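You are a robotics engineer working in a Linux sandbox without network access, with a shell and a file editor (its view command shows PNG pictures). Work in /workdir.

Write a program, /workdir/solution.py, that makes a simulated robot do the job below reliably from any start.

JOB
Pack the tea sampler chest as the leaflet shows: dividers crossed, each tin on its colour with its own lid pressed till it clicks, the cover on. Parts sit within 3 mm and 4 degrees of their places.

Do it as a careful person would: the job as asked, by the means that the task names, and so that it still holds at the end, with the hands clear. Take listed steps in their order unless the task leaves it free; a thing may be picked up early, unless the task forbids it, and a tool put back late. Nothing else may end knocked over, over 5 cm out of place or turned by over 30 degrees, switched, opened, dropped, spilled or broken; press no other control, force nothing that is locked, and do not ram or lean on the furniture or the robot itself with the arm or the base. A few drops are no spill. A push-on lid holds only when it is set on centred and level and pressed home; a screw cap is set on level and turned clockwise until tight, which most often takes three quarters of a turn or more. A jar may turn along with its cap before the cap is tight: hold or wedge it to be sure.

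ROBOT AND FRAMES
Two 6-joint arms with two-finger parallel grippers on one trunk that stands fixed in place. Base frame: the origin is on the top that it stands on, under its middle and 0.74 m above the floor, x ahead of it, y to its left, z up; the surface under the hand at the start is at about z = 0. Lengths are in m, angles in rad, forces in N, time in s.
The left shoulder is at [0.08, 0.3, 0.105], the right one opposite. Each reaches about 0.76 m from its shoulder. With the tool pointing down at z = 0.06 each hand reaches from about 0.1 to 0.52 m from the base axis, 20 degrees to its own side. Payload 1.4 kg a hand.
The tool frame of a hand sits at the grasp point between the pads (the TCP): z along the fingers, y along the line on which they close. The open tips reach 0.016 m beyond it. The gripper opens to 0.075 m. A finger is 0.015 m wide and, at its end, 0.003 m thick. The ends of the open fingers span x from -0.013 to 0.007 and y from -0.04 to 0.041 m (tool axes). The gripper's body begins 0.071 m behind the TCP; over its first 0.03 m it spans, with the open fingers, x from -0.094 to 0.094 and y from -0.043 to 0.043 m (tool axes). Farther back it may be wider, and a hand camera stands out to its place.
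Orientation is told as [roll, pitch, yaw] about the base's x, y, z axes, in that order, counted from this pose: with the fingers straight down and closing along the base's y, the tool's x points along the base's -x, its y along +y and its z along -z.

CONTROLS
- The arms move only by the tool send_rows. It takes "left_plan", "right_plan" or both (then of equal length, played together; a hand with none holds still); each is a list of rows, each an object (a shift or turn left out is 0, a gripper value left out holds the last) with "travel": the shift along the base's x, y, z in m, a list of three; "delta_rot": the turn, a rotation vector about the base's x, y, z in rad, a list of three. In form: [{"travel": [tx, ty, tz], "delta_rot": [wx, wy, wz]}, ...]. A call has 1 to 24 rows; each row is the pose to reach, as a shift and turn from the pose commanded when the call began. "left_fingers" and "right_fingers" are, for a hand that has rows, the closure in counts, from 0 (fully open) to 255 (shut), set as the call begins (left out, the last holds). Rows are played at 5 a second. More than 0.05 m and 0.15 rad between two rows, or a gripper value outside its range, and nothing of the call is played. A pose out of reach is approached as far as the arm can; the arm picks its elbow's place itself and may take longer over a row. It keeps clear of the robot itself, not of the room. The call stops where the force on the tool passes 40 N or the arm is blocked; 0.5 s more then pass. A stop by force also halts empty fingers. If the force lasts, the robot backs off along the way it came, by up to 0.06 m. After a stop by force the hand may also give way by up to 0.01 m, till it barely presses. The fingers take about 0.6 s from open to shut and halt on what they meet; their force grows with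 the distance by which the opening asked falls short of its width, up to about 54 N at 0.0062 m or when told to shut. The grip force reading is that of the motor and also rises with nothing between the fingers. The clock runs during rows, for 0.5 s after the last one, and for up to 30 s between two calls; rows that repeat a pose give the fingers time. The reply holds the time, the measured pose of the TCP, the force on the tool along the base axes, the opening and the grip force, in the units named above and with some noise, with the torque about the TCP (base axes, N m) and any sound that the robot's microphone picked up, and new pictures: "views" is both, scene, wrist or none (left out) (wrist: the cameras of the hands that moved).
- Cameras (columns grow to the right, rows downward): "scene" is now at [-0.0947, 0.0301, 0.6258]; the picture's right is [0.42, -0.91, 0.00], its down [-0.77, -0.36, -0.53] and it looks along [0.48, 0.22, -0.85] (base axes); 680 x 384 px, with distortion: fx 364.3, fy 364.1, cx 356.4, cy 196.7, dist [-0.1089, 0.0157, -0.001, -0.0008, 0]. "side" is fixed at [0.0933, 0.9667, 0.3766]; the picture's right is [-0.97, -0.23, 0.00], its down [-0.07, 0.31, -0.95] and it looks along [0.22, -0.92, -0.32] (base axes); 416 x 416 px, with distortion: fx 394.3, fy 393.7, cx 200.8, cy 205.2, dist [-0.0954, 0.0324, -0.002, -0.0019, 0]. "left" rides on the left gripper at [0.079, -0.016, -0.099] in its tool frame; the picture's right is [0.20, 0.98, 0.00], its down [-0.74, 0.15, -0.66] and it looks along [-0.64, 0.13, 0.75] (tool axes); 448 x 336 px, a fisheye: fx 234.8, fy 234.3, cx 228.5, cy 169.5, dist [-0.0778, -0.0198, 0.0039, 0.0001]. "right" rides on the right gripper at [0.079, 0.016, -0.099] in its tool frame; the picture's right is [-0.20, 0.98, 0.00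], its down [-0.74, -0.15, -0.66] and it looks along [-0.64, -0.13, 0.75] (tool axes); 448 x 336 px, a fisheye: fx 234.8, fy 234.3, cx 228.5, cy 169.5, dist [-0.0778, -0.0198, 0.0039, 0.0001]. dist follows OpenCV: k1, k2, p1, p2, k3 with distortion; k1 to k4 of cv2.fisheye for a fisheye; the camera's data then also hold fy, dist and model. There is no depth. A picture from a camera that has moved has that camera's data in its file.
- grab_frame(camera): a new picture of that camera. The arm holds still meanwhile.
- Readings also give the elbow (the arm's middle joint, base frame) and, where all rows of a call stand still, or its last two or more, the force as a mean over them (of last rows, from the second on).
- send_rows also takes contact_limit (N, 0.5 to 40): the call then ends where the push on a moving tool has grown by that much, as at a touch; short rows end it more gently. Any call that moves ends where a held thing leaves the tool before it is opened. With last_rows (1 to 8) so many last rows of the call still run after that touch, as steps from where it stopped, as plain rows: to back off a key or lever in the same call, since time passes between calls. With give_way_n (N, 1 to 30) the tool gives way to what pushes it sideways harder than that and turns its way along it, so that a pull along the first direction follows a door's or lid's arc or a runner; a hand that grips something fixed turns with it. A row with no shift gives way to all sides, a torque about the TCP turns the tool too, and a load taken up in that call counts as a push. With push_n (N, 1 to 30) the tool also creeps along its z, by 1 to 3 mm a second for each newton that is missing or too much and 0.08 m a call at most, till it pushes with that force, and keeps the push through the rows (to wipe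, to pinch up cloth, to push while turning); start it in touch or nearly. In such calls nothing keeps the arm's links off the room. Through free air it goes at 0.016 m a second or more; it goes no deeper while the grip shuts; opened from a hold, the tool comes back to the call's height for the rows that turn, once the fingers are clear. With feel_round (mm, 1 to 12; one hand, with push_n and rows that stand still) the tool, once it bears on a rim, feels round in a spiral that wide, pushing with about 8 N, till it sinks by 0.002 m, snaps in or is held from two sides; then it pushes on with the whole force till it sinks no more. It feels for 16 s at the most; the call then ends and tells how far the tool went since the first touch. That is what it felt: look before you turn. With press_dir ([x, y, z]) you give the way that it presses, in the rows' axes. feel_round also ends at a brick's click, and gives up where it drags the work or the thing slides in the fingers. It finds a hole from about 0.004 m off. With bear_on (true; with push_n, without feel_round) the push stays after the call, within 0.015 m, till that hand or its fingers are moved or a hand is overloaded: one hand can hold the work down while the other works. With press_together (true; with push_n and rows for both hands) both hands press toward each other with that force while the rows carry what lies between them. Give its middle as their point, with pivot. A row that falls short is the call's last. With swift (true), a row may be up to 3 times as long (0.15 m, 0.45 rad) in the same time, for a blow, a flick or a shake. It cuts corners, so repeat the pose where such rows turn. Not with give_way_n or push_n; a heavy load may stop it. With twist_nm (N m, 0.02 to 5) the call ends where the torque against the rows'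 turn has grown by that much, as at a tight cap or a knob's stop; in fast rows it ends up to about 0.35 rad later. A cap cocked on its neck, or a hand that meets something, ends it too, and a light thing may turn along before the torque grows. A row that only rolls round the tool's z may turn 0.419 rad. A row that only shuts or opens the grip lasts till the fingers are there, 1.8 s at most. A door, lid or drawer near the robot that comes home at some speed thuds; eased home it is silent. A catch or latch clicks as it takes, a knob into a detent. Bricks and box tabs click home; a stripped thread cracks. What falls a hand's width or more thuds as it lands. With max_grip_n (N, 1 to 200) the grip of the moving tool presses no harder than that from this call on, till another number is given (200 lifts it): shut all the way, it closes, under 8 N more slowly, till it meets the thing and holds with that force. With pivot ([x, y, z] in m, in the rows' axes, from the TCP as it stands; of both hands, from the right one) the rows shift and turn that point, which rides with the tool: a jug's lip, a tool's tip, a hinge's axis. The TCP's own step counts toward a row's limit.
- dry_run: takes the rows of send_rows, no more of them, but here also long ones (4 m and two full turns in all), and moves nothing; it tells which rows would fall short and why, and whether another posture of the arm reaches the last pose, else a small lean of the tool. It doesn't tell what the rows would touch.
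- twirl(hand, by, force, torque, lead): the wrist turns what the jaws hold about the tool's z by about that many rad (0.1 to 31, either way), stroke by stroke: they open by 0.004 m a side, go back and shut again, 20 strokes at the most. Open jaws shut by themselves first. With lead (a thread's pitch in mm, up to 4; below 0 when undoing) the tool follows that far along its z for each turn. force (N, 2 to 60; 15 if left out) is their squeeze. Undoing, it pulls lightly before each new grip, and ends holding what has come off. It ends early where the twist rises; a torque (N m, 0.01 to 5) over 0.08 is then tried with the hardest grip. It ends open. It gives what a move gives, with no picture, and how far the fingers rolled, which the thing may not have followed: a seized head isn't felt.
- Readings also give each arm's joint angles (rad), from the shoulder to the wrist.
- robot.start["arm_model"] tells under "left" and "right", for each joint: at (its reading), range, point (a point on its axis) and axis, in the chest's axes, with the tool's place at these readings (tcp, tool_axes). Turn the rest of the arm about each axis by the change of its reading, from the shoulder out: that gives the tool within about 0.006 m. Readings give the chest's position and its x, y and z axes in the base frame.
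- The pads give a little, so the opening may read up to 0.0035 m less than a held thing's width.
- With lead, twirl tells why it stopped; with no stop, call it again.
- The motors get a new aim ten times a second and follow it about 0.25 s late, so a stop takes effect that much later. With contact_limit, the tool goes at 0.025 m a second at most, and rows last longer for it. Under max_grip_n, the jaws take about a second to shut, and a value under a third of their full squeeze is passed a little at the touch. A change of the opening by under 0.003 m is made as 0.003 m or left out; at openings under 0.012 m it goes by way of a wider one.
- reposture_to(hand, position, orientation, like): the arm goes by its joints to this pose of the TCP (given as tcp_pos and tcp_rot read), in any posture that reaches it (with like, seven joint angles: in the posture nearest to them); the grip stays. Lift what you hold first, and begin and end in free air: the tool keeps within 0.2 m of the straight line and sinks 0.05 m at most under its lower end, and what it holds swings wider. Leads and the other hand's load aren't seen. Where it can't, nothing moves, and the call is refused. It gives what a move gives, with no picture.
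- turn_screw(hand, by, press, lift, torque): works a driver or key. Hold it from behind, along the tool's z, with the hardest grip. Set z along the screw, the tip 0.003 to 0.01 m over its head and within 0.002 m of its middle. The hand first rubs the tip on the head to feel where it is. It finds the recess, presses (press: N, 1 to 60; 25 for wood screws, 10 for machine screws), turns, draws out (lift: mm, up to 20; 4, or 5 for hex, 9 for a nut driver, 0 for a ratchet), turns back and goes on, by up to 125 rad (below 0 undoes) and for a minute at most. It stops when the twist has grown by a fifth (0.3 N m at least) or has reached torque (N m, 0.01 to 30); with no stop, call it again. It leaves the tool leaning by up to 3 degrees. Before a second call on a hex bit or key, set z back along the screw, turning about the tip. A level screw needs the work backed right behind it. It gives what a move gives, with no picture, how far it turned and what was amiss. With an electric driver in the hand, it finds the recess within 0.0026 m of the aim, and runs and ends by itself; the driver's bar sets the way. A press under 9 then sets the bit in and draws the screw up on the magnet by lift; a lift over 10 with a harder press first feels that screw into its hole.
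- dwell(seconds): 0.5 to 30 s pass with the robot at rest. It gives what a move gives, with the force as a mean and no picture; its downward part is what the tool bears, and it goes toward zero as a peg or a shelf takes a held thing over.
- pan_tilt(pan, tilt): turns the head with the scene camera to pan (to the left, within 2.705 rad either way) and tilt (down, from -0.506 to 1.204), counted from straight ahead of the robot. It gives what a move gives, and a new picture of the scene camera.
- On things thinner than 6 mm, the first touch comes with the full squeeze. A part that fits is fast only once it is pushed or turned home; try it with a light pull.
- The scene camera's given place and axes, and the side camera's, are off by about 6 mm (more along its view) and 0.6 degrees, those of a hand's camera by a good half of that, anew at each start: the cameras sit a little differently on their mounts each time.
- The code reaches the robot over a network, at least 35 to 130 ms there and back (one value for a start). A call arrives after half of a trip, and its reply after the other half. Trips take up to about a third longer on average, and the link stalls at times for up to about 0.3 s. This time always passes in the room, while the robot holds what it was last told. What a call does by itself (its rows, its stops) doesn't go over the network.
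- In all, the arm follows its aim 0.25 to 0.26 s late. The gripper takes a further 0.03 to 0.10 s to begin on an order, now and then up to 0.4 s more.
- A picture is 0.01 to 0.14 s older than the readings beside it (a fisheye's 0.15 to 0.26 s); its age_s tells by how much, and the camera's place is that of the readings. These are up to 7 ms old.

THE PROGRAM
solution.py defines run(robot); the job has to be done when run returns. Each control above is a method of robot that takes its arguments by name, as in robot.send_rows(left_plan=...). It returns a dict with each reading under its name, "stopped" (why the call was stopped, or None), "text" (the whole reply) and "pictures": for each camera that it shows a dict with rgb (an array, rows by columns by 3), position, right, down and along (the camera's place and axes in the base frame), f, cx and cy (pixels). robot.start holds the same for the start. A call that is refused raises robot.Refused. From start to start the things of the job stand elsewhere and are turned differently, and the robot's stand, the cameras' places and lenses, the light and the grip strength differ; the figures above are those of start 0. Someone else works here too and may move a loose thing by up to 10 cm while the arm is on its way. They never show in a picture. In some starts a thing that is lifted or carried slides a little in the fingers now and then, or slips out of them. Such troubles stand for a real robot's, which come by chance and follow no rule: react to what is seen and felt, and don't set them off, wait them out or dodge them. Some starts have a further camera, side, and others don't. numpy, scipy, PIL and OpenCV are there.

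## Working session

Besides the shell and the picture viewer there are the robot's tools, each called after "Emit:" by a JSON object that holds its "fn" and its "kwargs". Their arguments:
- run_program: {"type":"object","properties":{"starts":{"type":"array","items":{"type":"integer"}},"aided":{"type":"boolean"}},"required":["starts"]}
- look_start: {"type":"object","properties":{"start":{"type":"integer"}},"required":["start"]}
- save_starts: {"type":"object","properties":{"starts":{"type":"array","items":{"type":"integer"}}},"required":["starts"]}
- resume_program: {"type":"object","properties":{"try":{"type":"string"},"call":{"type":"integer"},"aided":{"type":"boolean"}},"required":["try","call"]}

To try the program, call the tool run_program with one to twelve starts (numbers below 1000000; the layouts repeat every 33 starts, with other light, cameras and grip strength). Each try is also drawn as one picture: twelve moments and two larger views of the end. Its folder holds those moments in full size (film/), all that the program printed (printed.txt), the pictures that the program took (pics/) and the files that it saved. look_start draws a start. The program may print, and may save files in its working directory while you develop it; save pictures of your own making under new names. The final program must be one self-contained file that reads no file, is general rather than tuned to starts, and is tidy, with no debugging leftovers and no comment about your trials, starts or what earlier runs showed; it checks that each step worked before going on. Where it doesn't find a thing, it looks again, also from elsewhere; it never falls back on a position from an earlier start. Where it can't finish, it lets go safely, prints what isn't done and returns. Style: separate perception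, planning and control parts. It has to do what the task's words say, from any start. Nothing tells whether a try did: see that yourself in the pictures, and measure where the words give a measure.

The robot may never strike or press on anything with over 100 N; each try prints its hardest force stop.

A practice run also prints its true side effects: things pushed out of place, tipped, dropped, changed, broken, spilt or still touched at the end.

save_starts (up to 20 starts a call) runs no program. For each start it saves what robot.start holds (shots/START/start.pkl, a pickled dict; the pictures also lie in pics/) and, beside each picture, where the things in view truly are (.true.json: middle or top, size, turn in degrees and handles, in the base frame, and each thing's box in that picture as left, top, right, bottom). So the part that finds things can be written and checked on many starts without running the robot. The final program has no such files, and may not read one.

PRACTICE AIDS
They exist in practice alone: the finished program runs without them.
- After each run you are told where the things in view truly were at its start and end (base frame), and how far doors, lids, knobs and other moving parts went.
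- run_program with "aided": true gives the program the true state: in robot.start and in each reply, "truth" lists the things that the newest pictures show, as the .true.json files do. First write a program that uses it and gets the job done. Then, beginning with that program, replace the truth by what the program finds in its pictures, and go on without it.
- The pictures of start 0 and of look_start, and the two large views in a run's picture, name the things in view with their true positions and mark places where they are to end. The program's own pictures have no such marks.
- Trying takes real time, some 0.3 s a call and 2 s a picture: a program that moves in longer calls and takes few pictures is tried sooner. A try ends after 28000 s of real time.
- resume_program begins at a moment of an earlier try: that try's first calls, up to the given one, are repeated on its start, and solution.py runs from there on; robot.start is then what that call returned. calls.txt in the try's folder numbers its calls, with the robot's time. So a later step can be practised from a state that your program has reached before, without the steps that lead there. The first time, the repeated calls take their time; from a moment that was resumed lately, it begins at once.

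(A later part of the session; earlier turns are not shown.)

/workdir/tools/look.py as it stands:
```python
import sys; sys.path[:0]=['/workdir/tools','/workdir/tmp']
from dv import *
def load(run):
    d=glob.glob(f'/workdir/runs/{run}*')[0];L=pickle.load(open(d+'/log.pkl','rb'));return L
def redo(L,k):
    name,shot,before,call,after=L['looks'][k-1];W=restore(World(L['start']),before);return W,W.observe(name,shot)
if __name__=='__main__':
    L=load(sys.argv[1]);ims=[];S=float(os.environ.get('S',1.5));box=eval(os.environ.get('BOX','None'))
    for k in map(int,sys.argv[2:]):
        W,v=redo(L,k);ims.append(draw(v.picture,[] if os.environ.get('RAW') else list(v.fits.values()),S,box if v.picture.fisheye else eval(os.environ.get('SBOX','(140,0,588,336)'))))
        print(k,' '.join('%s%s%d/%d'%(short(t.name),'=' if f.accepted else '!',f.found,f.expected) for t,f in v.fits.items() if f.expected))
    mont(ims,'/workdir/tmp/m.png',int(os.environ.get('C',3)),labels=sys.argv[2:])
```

```bash
cd /workdir; grep -v ' home \| look \|truth\|lower' runs/042_start284/notes.txt | sed -n '/red lid/,$p' | cut -c1-160 | grep -v 'grip miss\| aim \| down \| left \[' | head -75; python3 tmp/t1.py '042*' | cut -c1-260
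```

```text
[260/81] red lid left 40 3.6 seat [0.  0.  6.5] 0 0
[274/86]       resync [  0.7 -27.7  57.7 -27.6  -2.9  -2. ]
[321/94]   push 8 [0.4, 0.0, 5.3] [ 0.3  0.4 15.2]
[322/94]   push 12 [1.0, 1.5, 13.6] [-1.4  0.8 12.5]
[323/94]   push 16 [0.0, 1.1, 16.0] [-2.5  0.9 10.5]
[324/94]       TEXT stopped in row 3 (right hand): the arm was blocked (hand on something outside); the commanded pose is now the measured one
[324/94] SETBACK The red lid stopped in row 3 (right hand): the arm was blocked (hand on something outside); the commanded pose is now the measured one
[328/94]       resync [ 52.3  16.6 -36.2 -27.  -25.8 -41.9]
[343/95]   push 8 [0.6, -0.3, 8.6] [ 3.9 -3.9 16.5]
[344/95]       TEXT stopped in row 3 (left hand): the arm was blocked (hand on something outside); the commanded pose is now the measured one
[344/95] SETBACK The red lid stopped in row 3 (left hand): the arm was blocked (hand on something outside); the commanded pose is now the measured one
[361/96]   push 8 [0.9, 0.9, 6.8] [ 0.5  0.2 16.7]
[362/96]   push 12 [1.7, 0.8, 12.5] [-1.6  0.4 14.1]
[363/96]   push 16 [-0.6, -0.1, 16.6] [-2.1  0.7 11.9]
[364/96]       TEXT stopped in row 3 (right hand): the arm was blocked (hand on something outside); the commanded pose is now the measured one
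[364/96] SETBACK The red lid stopped in row 3 (right hand): the arm was blocked (hand on something outside); the commanded pose is now the measured one
[368/96]       resync [ 45.3  20.6 -49.2 -12.8 -22.5 -33. ]
[371/96]       resync [ -4.6  16.6 -42.2  -4.5   5.5  12. ]
[377/97]   push 8 [-1.0, 0.7, 7.1] [ 1.8 -1.6 16.4]
[378/97]   push 12 [1.0, -1.9, 14.8] [ 0.7  0.8 14. ]
[379/97]       TEXT stopped in row 3 (left hand): the arm was blocked (hand on something outside); the commanded pose is now the measured one
[379/97] SETBACK The red lid stopped in row 3 (left hand): the arm was blocked (hand on something outside); the commanded pose is now the measured one
[386/97]       resync [  4.9 -13.5  43.7 -24.6  -2.2  -3.5]
[392/98]   push 8 [0.1, 0.3, 8.0] [ 0.5  0.4 15.2]
[393/98]   push 12 [-0.2, -0.7, 12.4] [-1.5  0.4 12.5]
[394/98]   push 16 [-0.1, -0.7, 16.4] [-2.4  0.4 10.8]
[395/98]       TEXT heard: snap | stopped in row 3 (right hand): the arm was blocked (hand on something outside); the commanded pose is now the measured one
[395/98] SETBACK The red lid stopped in row 3 (right hand): the arm was blocked (hand on something outside); the commanded pose is now the measured one
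[397/98] yellow lid right 20 1.5 seat [-0.   0.   6.5] 0 0
[419/103]       resync [ -2.5  22.2 -40.1  32.   -1.7   0.5]
[440/109]   push 8 [0.7, 0.9, 8.0] [ 0.3  0.5 15.3]
[441/109]   push 12 [-0.6, -0.1, 12.2] [-0.5  0.4 13.2]
[442/109]       TEXT heard: snap
[445/110]   pressed True [-0.9 -0.   0. ] [ 0.  -0.  47.7]
[445/110] green lid left 30 1.9 seat [0.  0.  6.5] 0 0
[450/110]       resync [ 10.3  19.5 -50.2  -8.5 -10.5  -6.1]
[465/115]       resync [ -2.  -18.   40.2 -25.8  -4.7   2.3]
[483/121]   push 8 [-3.2, 1.3, 6.7] [-0.7  0.3 16.5]
[484/121]       TEXT heard: snap
[487/122]   pressed True [-1.7  0.4  0. ] [-0.   0.  47.7]
[487/122] blue lid left 20 1.5 seat [0.  0.  6.5] 0 0
[522/133]   push 8 [0.8, -1.0, 8.2] [ 0.2  0.  15.6]
[523/133]       TEXT heard: snap
[526/134]   pressed True [-1.4  1.1  0. ] [ 0.  -0.  47.6]
[526/134] cover right 68 21.5 spot [ 2. -0. 64.] 0 0
[549/145]   set [-1.4 -1.3 -1.2] [-1.5 -1.1 -0.5 -0.8  0.2  0. ]
[553/147] cover right 30 2.7 seat [-0.  0. 60.] 0 0
[578/157]       resync [ -0.6  10.9 -40.4  21.1  -0.7   0.7]
[579/157]       resync [  0.7   1.3  41.7 -20.1  -0.    0.7]
[589/161] SETBACK The red tin no arm can move it
[589/161] SETBACK The red tin no arm can move it
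[589/161] SETBACK The red tin no arm can move it
[589/161] SETBACK The red tin no arm can move it
[589/161] SETBACK The red tin no arm can move it
[589/161] SETBACK The red tin no arm can move it
[589/161] SETBACK The red tin no arm can move it
[589/161] SETBACK The red tin no arm can move it
042_start218 green 0 T[ 1.6 -2.4] E[ 1.3 -1.5] 1 T[ 1.4 -1. ] E[ 1.8 -1.3] 2 T[ 1.4 -1. ] E[ 2.1 -1.8] 2 T[0.  0.8] E[ 1.6 -0.3] 3 T[0.9 0.4] E[2.1 0.1]
042_start218 blue 0 T[ 0.4 -0.4] E[ 0.1 -0.4] 0 T[ 1.2 -0.5] E[ 0.9 -0.7] 1 T[ 1.2 -0.5] E[ 1.5 -0.5] 2 T[ 1.2 -0.5] E[ 1.5 -1.1] 3 T[ 1.2 -0.5] E[ 0.4 -0.7]
042_start251 red 0 T[ 2.3 -0.8] E[ 2.2 -0.5] 0 T[0.9 0.9] E[0.4 0.8] 1 T[-0.   1.4] E[1.1 1.3] 2 T[0.9 0.9] E[1.5 0.9] 3 T[0.9 0.9] E[1.9 0.1]
042_start284 red 0 T[ 2.8 -2.1] E[ 2.2 -1.4] 0 T[ 0.1 -0.9] E[ 0.  -0.8] 1 T[ 0.1 -0.9] E[ 1.  -0.2] 2 T[ 1.  -1.3] E[ 1.9 -0.3] 3 T[ 1.  -1.3] E[ 3.  -1.7]
042_start317 red 0 T[ 1.4 -0.4] E[1.7 0.3] 1 T[1.8 0.5] E[2.5 0.9] 2 T[1.8 0.5] E[2.4 0.5] 2 T[0.9 0.9] E[0.4 0.6] 3 T[0.9 0.9] E[ 2.  -0.7]
042_start317 blue 0 T[1.8 0.1] E[ 2.  -0.4] 0 T[ 0.4 -0.4] E[ 0.8 -0.5] 0 T[ 0.4 -0.4] E[ 0.2 -1.2] 1 T[ 0.4 -0.4] E[ 0.  -0.4] 2 T[ 0.4 -0.4] E[ 0.9 -0.3] 3 T[ 0.4 -0.4] E[-0.3 -1.1]
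042_start350 red 0 T[2.4 1.1] E[1.1 0. ] 1 T[0.9 0.9] E[1.9 1. ] 2 T[1.8 0.5] E[2.  0.5] 3 T[1.8 0.5] E[ 2.8 -0.2]
042_start383 green 0 T[ 1.5 -0.2] E[ 1.3 -1.1] 1 T[ 1.5 -0.2] E[ 2.  -0.8] 2 T[ 1.5 -0.2] E[ 2.  -1.3] 2 T[ 0.1 -0.7] E[ 0.6 -1.1] 3 T[ 0.1 -0.7] E[ 0.7 -0.8]
17
true rms [[1.09 0.89 0.99 1.04]
 [0.98 0.88 0.79 0.89]] 
est rms [[0.87 1.22 1.48 1.44]
 [0.84 0.82 1.01 1.01]] 
err rms [[0.46 0.66 0.74 0.85]
 [0.6  0.54 0.69 0.88]] 
moves [[0.59 0.48 0.24]
 [0.47 0.32 0.24]]
red [0.94 0.15] [-1.19  0.92] [0.47 1.  ]
yellow [0.71 0.27] [0.37 0.92] [0.63 0.74]
green [ 0.72 -0.73] [-1.11 -0.04] [0.42 0.52]
blue [ 0.93 -0.44] [0.37 0.66] [0.58 0.59]
```

```bash
cd /workdir; wc -l src/*.py; cat src/g_task.py
```

```text
  247 src/a_geometry.py
  240 src/b_models.py
  387 src/c_vision.py
  256 src/d_world.py
  309 src/e_planning.py
  140 src/f_control.py
  348 src/g_task.py
 1927 total
# ======================================================================================
# Control: the job
# ======================================================================================

HEAD_AT_WORK = (0.1, 0.98)
# Places to look from: an arm, its angles, and the head's pan and tilt.
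LOOKOUTS = [("right", REST["right"], HEAD_AT_WORK),
            ("right", (0.6, -0.3, 0.25, -0.45, 0, 0), (-0.45, 1.1)),
            ("left", (-0.3, -0.5, 0.5, -0.3, 0, 1.7), (0.6, 1.1)),
            ("right", (0.0, -0.5, 0.5, -0.3, 0, -1.7), (-0.8, 1.1)),
            ("right", (0.8, -0.4, 0.4, -0.3, 0, 1.3), (0.0, 1.2)),
            ("left", (-0.8, -0.4, 0.4, -0.3, 0, -1.3), (0.3, 0.8))]
# By how much the aim at a seat is shifted, from one snag to the next.
NUDGES = np.array([(0, 0), (0, 0), (1.5, 0), (-1.5, 0), (0, 1), (0, -1), (2.5, 0), (-2.5, 0),
                   (1.5, 1), (-1.5, -1), (1.5, -1), (-1.5, 1)]) * MM
FINE, FAIR, TRIES = 2.0 * MM, 3.0 * MM, 10


class Packer:
    """Does the leaflet's steps one by one, and checks each of them in the pictures."""

    def __init__(self, robot):
        self.robot, self.world = robot, World(robot.start)
        self.planner = Planner(self.world)
        self.arms = {side: Arm(robot, self.world, side) for side in SIDES}
        self.steps = packing_order(self.world.things)
        self.origins, self.aim = {}, None
        self.tolerance = {thing: FINE if thing.kind is TIN else FAIR for thing, _ in self.steps}
        self.head = None

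    # ---- Looking ----

    def see(self, reply, cameras):
        """Takes in a reply's pictures; returns the view of the last one."""
        for camera in cameras:
            view = self.world.observe(camera, reply["pictures"][camera])
            self.world.search(view, self.world.missing())
        return view

    def look(self, arm, scene=False):
        return self.see(arm.wait(views="both" if scene else "wrist"), ["scene"] * scene + [arm.side])

    def aim_head(self, direction):
        reply = self.robot.pan_tilt(pan=direction[0], tilt=direction[1])
        self.head = direction
        self.world.follow(reply)
        self.see(reply, ["scene"])

    def survey(self, wanted):
        """Looks from one place after another until the wanted things are found."""
        places = [(side, self.arms[side].kinematics.forward(angles), direction) for side, angles, direction in LOOKOUTS]
        places[1:1] = [(*vantage, HEAD_AT_WORK) for thing in self.world.missing() if thing.fallen and thing in wanted
                       for vantage in self.planner.vantages(thing)]
        for side, pose, direction in places:
            with contextlib.suppress(Setback):
                self.travel(self.use(side), pose, None if self.world.held(side) else OPEN_WIDTH)
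            self.aim_head(direction)
            if self.world.misses(wanted):
                self.look(self.arms[side])
            say('  survey', [thing.name for thing in self.world.missing()])  # DEV
            if not self.world.misses(wanted):
                break
        if self.head != HEAD_AT_WORK:
            self.aim_head(HEAD_AT_WORK)

    # ---- Moving ----

    def travel(self, arm, goal, width=None):
        route = self.planner.route(arm.side, goal, max(arm.limb.width, width or 0))
        if route is None or not arm.reaches(route):
            raise Setback(f"the {arm.side} arm has no free way")
        arm.follow(route, **({} if width is None else arm.fingers(width)))

    def rest(self, arm):
        if not arm.limb.rests():
            self.travel(arm, arm.kinematics.forward(REST[arm.side]))

    def use(self, side):
        """The arm on one side, once the other one is out of its way."""
        for other in SIDES.keys() - {side}:
            self.rest(self.arms[other])
        return self.arms[side]

    def lift(self, arm, most):
        """Lifts the hand straight up, by no more than the arm can."""
        heights = [height for height in np.arange(most, 0.005, -0.005)
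                   if self.planner.room(arm.side, raised(arm.pose(), height)) > 0.02]
        if heights:
            arm.line(raised(arm.pose(), heights[0]), 0.011, free=False)

    def rise(self, arm):
        """Lifts the hand clear of the things; a second move makes up for what the first one lacks."""
        load = self.world.held(arm.side)
        for _ in range(2):
            self.lift(arm, TRAVEL_HEIGHT - (carry(arm.pose(), PAD[:3, 3])[2] if load is None else load.lowest()))

    # ---- Taking and putting ----

    def take(self, arm, thing, plan):
        """Picks a thing up; returns False if it is no longer where the plan expected it."""
        goal = thing.world() @ plan.hold
        self.aim = arm.side, goal
        self.travel(arm, raised(goal, plan.rise), open_width(thing))
        for scene, height, step in ((True, thing.kind.grip_depth + 0.012, 0.02), (False, MM, 0.008)):
            self.look(arm, scene)
            before, goal = goal, thing.world() @ plan.hold
            if (thing.lost or norm(difference(goal, before)[:3]) > 0.015 or self.planner.room(arm.side, goal) < 0.02
                    or self.planner.gaps(arm.side, goal, arm.limb.width, thing).min() < -MM):
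                self.rise(arm)
                return False
            descent = straight(arm.pose(), raised(goal, height), step)
            if scene and not arm.reaches(descent + [raised(goal, -2 * MM)]):
                raise Setback(f"the {arm.side} arm cannot get down to it")
            arm.follow(descent, free=scene)
        if self.look(arm).refutes(thing) or norm(difference(thing.world() @ plan.hold, arm.pose())[:3]) > 8 * MM:
            raise Setback("the fingers did not get round it")
        arm.home(thing.world() @ plan.hold, PAD[:3, 3], 1.4 * MM)
        say('  grip miss', difference(thing.world() @ plan.hold, arm.pose()) / [MM, MM, MM, DEG, DEG, DEG])  # DEV
        arm.wait(4, **arm.fingers(0))
        if not arm.grips(thing):
            arm.wait(3, **arm.fingers(open_width(thing)))
            raise Setback("the fingers did not close on it")
        self.origins[thing] = Body("origin", (), thing.pose, thing.parent)
        self.world.grasp(thing, arm.side, plan.hold)
        self.lift(arm, plan.rise)
        self.check_load(arm, thing, pivot=3)
        return True

    def check_load(self, arm, thing, scene=False, slide=0.0, pivot=0.0):
        """Sees how the thing lies between the pads, where it may have slid and turned by some millimetres and degrees."""
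        self.world.unsettle(thing, loose(slide, 0, slide, 0, pivot))
        self.look(arm, scene or thing.kind is COVER)
        if arm.limb.width < 0.3 * thing.kind.grip_width:
            raise Setback("it is not in the hand")

    def put(self, arm, thing, seat):
        """Brings the held thing to a seat and lets it go there."""
        target, arm.heard = self.bring(arm, thing, seat), ""
        if seat.parent is not None and not any(self.insert(arm, thing, target, nudge) for nudge in NUDGES):
            raise Setback("it does not go in")
        if seat.parent is None or thing.kind is TIN:
            self.set_down(arm, thing, target, 0.7 * MM if seat.parent else 4 * MM)
        say('  down', offset(thing, target) / [MM, MM, MM, DEG, DEG, DEG])  # DEV
        arm.wait()
        self.world.release(thing, target)
        if thing.kind is LID and thing.parent is not None and "snap" in arm.heard:
            self.world.click(thing)
        arm.wait(3, **arm.fingers(release_width(thing)))
        self.lift(arm, thing.kind.grip_depth + 0.025)
        self.look(arm, scene=thing.kind is COVER)
        say('  left', offset(thing, target) / [MM, MM, MM, DEG, DEG, DEG], thing.lost)  # DEV

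    def bring(self, arm, thing, seat):
        """Carries the held thing over a seat, and follows the seat if that has been moved."""
        base = [other for other in self.world.things.values() if other.parent is None and seat.rides_on(other)]
        for _ in range(4):
            if self.world.misses(base):
                self.survey(base)
            station = self.planner.station(arm.side, thing, seat.world(), inverse(thing.pose), release_width(thing))
            if np.isinf(station.cost) or self.world.misses(base):
                break
            target = Body("target", (), turn(2, station.turn), seat)
            self.aim = arm.side, carrying(thing, target, 0)
            self.travel(self.use(arm.side), carrying(thing, target, station.rise))
            self.check_load(arm, thing, scene=True, slide=0.5, pivot=3)
            if norm(offset(thing, target)[:2]) < 0.025 and not self.world.misses(base):
                if arm.reaches(straight(arm.pose(), carrying(thing, target, 0))):
                    return target
                self.planner.avoid(*self.aim)
        raise Setback("it cannot be brought to its seat")

    def insert(self, arm, thing, target, nudge):
        """Aims the held thing just over its seat and lowers it; returns False if it snags."""
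        kind, aim = thing.kind, Body("aim", (), shift(*nudge), target)
        arm.line(carrying(thing, aim, kind.entry + 9 * MM))
        self.check_load(arm, thing)
        for attempt in range(4):
            arm.home(carrying(thing, aim, kind.entry + 3 * MM), thing.pose[:3, 3], kind.play)
            before = offset(thing, aim)  # DEV
            self.check_load(arm, thing)
            say('  aim', before[:3] / MM, offset(thing, aim) / [MM, MM, MM, DEG, DEG, DEG])  # DEV
            if norm(offset(thing, aim)[:2]) < kind.play * (1.4 + 0.3 * attempt):
                break
        for height in (kind.entry - 8 * MM, 4 * MM if kind is TIN else -3 * MM):
            arm.line(raised(arm.pose(), height - offset(thing, aim)[2]), 4 * MM, free=False)
            say('  lower', round(height / MM), offset(thing, aim) / [MM, MM, MM, DEG, DEG, DEG])  # DEV
            if offset(thing, aim)[2] > max(height, -MM) + 4 * MM:
                self.lift(arm, kind.entry + 9 * MM - offset(thing, aim)[2])
                self.check_load(arm, thing, scene=True, slide=1.5, pivot=6)
                return False
        return True

    def set_down(self, arm, thing, target, tolerance):
        """Lowers the held thing on to a flat seat, anew until a picture shows it on the spot."""
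        if offset(thing, target)[2] > 0.01:
            arm.line(carrying(thing, target, 8 * MM))
            self.check_load(arm, thing)
            arm.line(carrying(thing, target, 0), 3 * MM, free=False)
        for attempt in range(4):
            arm.home(carrying(thing, target, 0), thing.pose[:3, 3], tolerance, free=False)
            before = offset(thing, target)  # DEV
            self.look(arm)
            say('  set', before[:3] / MM, offset(thing, target) / [MM, MM, MM, DEG, DEG, DEG])  # DEV
            if norm(offset(thing, target)[:2]) < tolerance * (1.3 + 0.2 * attempt):
                break

    def press(self, lid):
        """Presses a lid that lies on its tin, harder and harder, until it clicks."""
        plan, tips = self.planner.pressing(lid), np.array([1.5, 0, 15.5]) * MM
        if plan.side is None:
            raise Setback(f"no arm can press the {lid.name}")
        arm, self.aim = self.use(plan.side), (plan.side, lid.world() @ plan.hold)
        self.travel(arm, raised(lid.world() @ plan.hold, plan.rise), 0.0)
        if self.look(arm).refutes(lid):
            raise Setback(f"the {lid.name} is not to be seen on its tin")
        arm.heard = ""
        arm.home(raised(lid.world() @ plan.hold, 4 * MM), tips, 1.0 * MM)
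        # No dry runs while it presses: their replies carry no sounds.
        most = next((force for force in (40, 32, 24) if arm.allows([arm.bearing(tips, 1.2 * force)])), 0)
        try:
            arm.line(raised(lid.world() @ plan.hold, -2 * MM), 2.1 * MM, free=False)
            for asked in range(8, most + 1, 4):
                if arm.push(tips, asked) > 33 or "snap" in arm.heard:
                    break
                say('  push', asked, LOG['calls'][-1][2][arm.side + '_ft_force'], carry(inverse(lid.world()) @ arm.pose(), tips) / MM)  # DEV
            arm.push(tips, 0.0)
        finally:
            if "snap" in arm.heard:
                self.world.click(lid)
        self.lift(arm, plan.rise)
        self.world.unsettle(lid, loose(0.7, 0.7))
        self.look(arm)
        say('  pressed', lid.clicked, offset(lid.parent, dict(self.steps)[lid.parent])[:3] / MM, lid.pose[:3, 3] / MM)  # DEV
        if not lid.clicked:
            raise Setback("it did not click")

    # ---- The job ----

    def seated(self, thing, seat):
        return thing.parent is seat.parent and not thing.lost and norm(offset(thing, seat)[:3]) < self.tolerance[thing]

    def undone(self):
        """The steps that are left; a lid that lies on its tin is pressed before all else."""
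        steps = [(thing, seat) for thing, seat in self.steps
                 if not self.seated(thing, seat) or (thing.kind is LID and not thing.clicked)]
        return sorted(steps, key=lambda step: not self.seated(*step))

    def do_step(self, thing, seat):
        self.aim = None
        needed = [other for other in self.world.things.values() if thing.rides_on(other) or seat.rides_on(other)]
        if self.world.misses(needed):
            self.survey(needed)
            if thing.lost and thing.parent is not None:
                self.world.lose(thing)
            if self.world.misses(needed):
                thing.fallen = True
                raise Setback("it is not to be found")
        elif self.seated(thing, seat):
            self.press(thing)
        else:
            plan, target = self.planner.transfer(thing, seat)
            if plan.side is None:
                raise Setback("no arm can move it")
            say(thing.name, plan.side, round(180 - lean_of(plan.hold) / DEG), round(plan.cost, 1), target.name, carry(plan.hold, PAD[:3, 3]) / MM, round(lean_of(thing.world()) / DEG), round(lean_of(target.world()) / DEG))  # DEV
            arm = self.use(plan.side)
            if self.take(arm, thing, plan):
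                self.put(arm, thing, target)

    def dropped(self, thing):
        """A thing has left the hand: it is sought in its seat if it was right over that, else on the table."""
        for seat in (dict(self.steps)[thing], self.origins[thing]):
            if seat.parent is not None and norm(offset(thing, seat)[:2]) < 0.008:
                self.world.release(thing, Body("target", (), None, seat))
                thing.lost = True
                return
        self.world.lose(thing)

    def free_hand(self, arm):
        """Lifts a hand clear and sets what it holds aside, back where it came from, or else in its seat."""
        thing = self.world.held(arm.side)
        if thing is not None and arm.limb.width < 0.3 * thing.kind.grip_width:
            self.dropped(thing)
        self.rise(arm)
        thing = self.world.held(arm.side)
        if thing is not None:
            spots = [] if thing.kind is DIVIDER else list(self.planner.free_spots(thing))
            seats = spots + [self.origins[thing], dict(self.steps)[thing]]
            self.put(arm, thing, self.planner.reachable(arm.side, thing, seats))

    def let_go(self, arm):
        """The last resort: lowers what a hand holds on to whatever lies under it, and opens."""
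        thing, lowest = self.world.held(arm.side), arm.pose()
        while (thing.lowest(lowest @ thing.pose) > MM and self.planner.room(arm.side, lowest) > 0.03
               and self.planner.gaps(arm.side, lowest, arm.limb.width, load=thing).min() > 0):
            lowest = raised(lowest, -MM)
        with contextlib.suppress(Setback):
            arm.line(lowest, 0.008, free=False)
        self.world.lose(thing)
        with contextlib.suppress(Setback):
            arm.wait(3, **arm.fingers(release_width(thing)))
            self.rise(arm)

    def note(self, subject, setback):
        """Reports a setback, and keeps later plans from the pose that it came in."""
        print(f"{subject}: {setback}.")
        say('SETBACK', subject, setback)  # DEV
        if self.aim is not None:
            self.planner.avoid(*self.aim)
        self.aim = None

    def recover(self):
        for arm in self.arms.values():
            for _ in range(3):
                try:
                    self.free_hand(arm)
                    break
                except Setback as setback:
                    self.note(f"Freeing the {arm.side} hand", setback)
            if self.world.held(arm.side):
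                self.let_go(arm)

    def run(self):
        # The arms hide too much of the leaflet at first.
        view = self.world.observe("scene", self.robot.start["pictures"]["scene"])
        self.world.search(view, [thing for thing in self.world.missing() if thing.kind is not LEAFLET])
        self.survey(self.world.things.values())
        tries = dict.fromkeys(self.world.things.values(), 0)
        while self.undone():
            thing, seat = self.undone()[0]
            tries[thing] += 1
            if tries[thing] > TRIES:
                break
            try:
                self.do_step(thing, seat)
            except Setback as setback:
                self.note(f"The {thing.name}", setback)
                self.recover()
            if self.seated(thing, seat) or tries[thing] > 3:
                self.tolerance[thing] = FAIR
        for arm in self.arms.values():
            with contextlib.suppress(Setback):
                self.rest(arm)
        for thing, _ in self.undone():
            print(f"Not done: the {thing.name}.")


def run(robot):
    Packer(robot).run()
```

```bash
cd /workdir; cat src/f_control.py
```

```text
# ======================================================================================
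# Control: moving the arms
# ======================================================================================

class Arm:
    """Moves one arm to true poses, allowing for the friction and the play in its joints."""

    LAG = np.array([5, 11, 8, 7, 6.5, 6]) * 1e-3
    STILL = np.array([1.3, 1, 1, 1, 4, 4]) * 1e-3
    LEARNING = np.array([0.15, 0.4, 0.4, 0.4, 0.25, 0.25])
    MOST_SAG = np.array([3, 7, 7, 7, 3, 3]) * 1e-3
    STIFFNESS = np.array([70.0, 70.0, 70.0, 8.0, 8.0, 8.0])

    def __init__(self, robot, world, side):
        self.robot, self.world, self.side, self.limb = robot, world, side, world.limbs[side]
        self.kinematics, self.sag, self.heard = self.limb.kinematics, np.zeros(6), ""

    def pose(self):
        return self.limb.tool.world()

    def relaxed(self):
        """The last command, but with the joints that bear no weight in the middle of their play."""
        return np.where(Limb.PLAY > 0, self.limb.read + self.limb.slack + self.sag, self.limb.command)

    def rows(self, commands):
        origin, rows, last = self.kinematics.forward(self.limb.command), [], np.zeros(3)
        for command in commands:
            travel, twist = np.split(difference(self.kinematics.forward(command), origin), 2)
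            last = min((twist, twist - 2 * np.pi * unit(twist)), key=lambda option: norm(option - last))
            rows.append({"travel": travel.tolist(), "delta_rot": last.tolist()})
        return {self.side + "_plan": rows}

    def send(self, commands, **options):
        """Plays joint commands as rows, with more rows in between where a step is too long for one."""
        steps = []
        for start, end in zip([self.limb.command, *commands], commands):
            change = difference(self.kinematics.forward(end), self.kinematics.forward(start))
            count = int(max(norm(change[:3]) / 0.045, norm(change[3:]) / 0.135)) + 1
            steps += [*np.linspace(start, end, count + 1)[1:]]
        for first in range(0, len(steps), 24):
            part = steps[first:first + 24]
            try:
                reply = self.robot.send_rows(**self.rows(part), **options)
            except self.robot.Refused as refusal:
                raise Setback(f"a move was refused: {refusal}") from refusal
            self.limb.command, self.heard = part[-1], self.heard + str(reply.get("heard", ""))
            self.world.follow(reply)
            if reply["stopped"]:
                self.limb.command = self.limb.read
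                raise Setback(reply["stopped"])
        return reply

    def commands(self, poses):
        """Joint commands that lead the tool through poses, and the way that each joint moves last."""
        angles, way, commands = self.limb.angles(), np.zeros(6), [self.relaxed()]
        for pose in poses:
            target = self.kinematics.solve(pose)
            if target is None:
                raise Setback(f"a pose is out of the {self.side} arm's reach")
            moves = np.abs(target - angles) > self.STILL
            way, angles = np.where(moves, np.sign(target - angles), way), np.where(moves, target, angles)
            ahead = target - self.limb.offsets() + self.sag + way * (self.LAG + Limb.PLAY)
            commands.append(np.where(moves, ahead, commands[-1]))
        return commands[1:], way

    def allows(self, commands):
        """Whether the robot would carry out these commands in full."""
        reply = self.robot.dry_run(**self.rows(commands[::-1 - len(commands) // 24][::-1]))
        say('      dry', reply['text'][:150]) if self.side + " hand would fall short" in reply else None  # DEV
        return self.side + " hand would fall short" not in reply

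    def reaches(self, poses):
        return self.allows(self.commands(poses)[0])

    def follow(self, poses, free=True, **options):
        """Moves through poses; in free air it learns how far the joints sag."""
        commands, way = self.commands(poses)
        reply = self.send(commands + commands[-1:] * (1 + (len(commands) > 4)), **options)
        if free:
            self.learn(self.limb.command - self.limb.read - way * self.LAG - self.sag, np.abs(way))
        return reply

    def learn(self, surprise, moved):
        """A small surprise is put down to sag. The rest means that the robot holds another command than was meant."""
        if np.abs(surprise).max() < 0.04:
            sag = self.sag + self.LEARNING * moved * np.clip(surprise, -0.01, 0.01)
            self.sag = np.clip(sag, -self.MOST_SAG, self.MOST_SAG)
            self.limb.command = self.limb.command - (sag - self.sag)
        else:
            say('      resync', surprise / MM)  # DEV
            self.limb.command = self.limb.command - surprise
        if np.abs(surprise).max() > 0.07:
            raise Setback(f"the {self.side} arm fell short")

    def line(self, goal, step=0.02, **options):
        return self.follow(straight(self.pose(), goal, step), **options)

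    def eased(self, goal, point):
        """The goal, turned about a point of the tool so that the last two joints may stay as they are."""
        angles, target = self.limb.angles(), self.kinematics.solve(goal)
        if target is None:
            return goal
        target[4:] = np.where(np.abs(target - angles) < 0.008, angles, target)[4:]
        pose = self.kinematics.forward(target)
        return shift(*(carry(goal, point) - carry(pose, point))) @ pose

    def home(self, goal, point, tolerance, free=True):
        """Comes down on a goal again and again, until a point of the tool is close enough to it."""
        for attempt in range(12):
            miss = carry(goal, point) - carry(self.pose(), point)
            say('    home', attempt, miss / MM)  # DEV
            if norm(miss * [1, 1, 0.3]) < tolerance * (1 + 0.1 * attempt):
                return
            low = self.eased(goal, point)
            above = raised(low, 4 * MM)
            self.follow(straight(self.pose(), above) + straight(above, low, 2.1 * MM), free)

    def wait(self, rows=1, **options):
        return self.send([self.relaxed()] * rows, **options)

    def fingers(self, width):
        """The option that sets the opening."""
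        return {self.side + "_fingers": int(round(255 * (1 - width / OPEN_WIDTH)))}

    def grips(self, thing):
        return abs(self.limb.width + MM - thing.kind.grip_width) < min(2.5 * MM, thing.kind.grip_width / 2)

    def bearing(self, point, force):
        """The command that bends each joint's spring so far that a point of the tool bears straight down."""
        lever, load = self.pose()[:3, :3] @ point, np.array([0, 0, -force])
        torques = self.kinematics.jacobian(self.limb.angles()).T @ np.r_[load, np.cross(lever, load)]
        return self.limb.read + self.sag + torques / self.STIFFNESS

    def push(self, point, force):
        """Bears down with a point of the tool; returns the force that is read."""
        target = self.bearing(point, force)
        count = int(np.abs(target - self.limb.command).max() / 0.04) + 2
        return self.send([*np.linspace(self.limb.command, target, count)[1:], target])[self.side + "_ft_force"][2]
```

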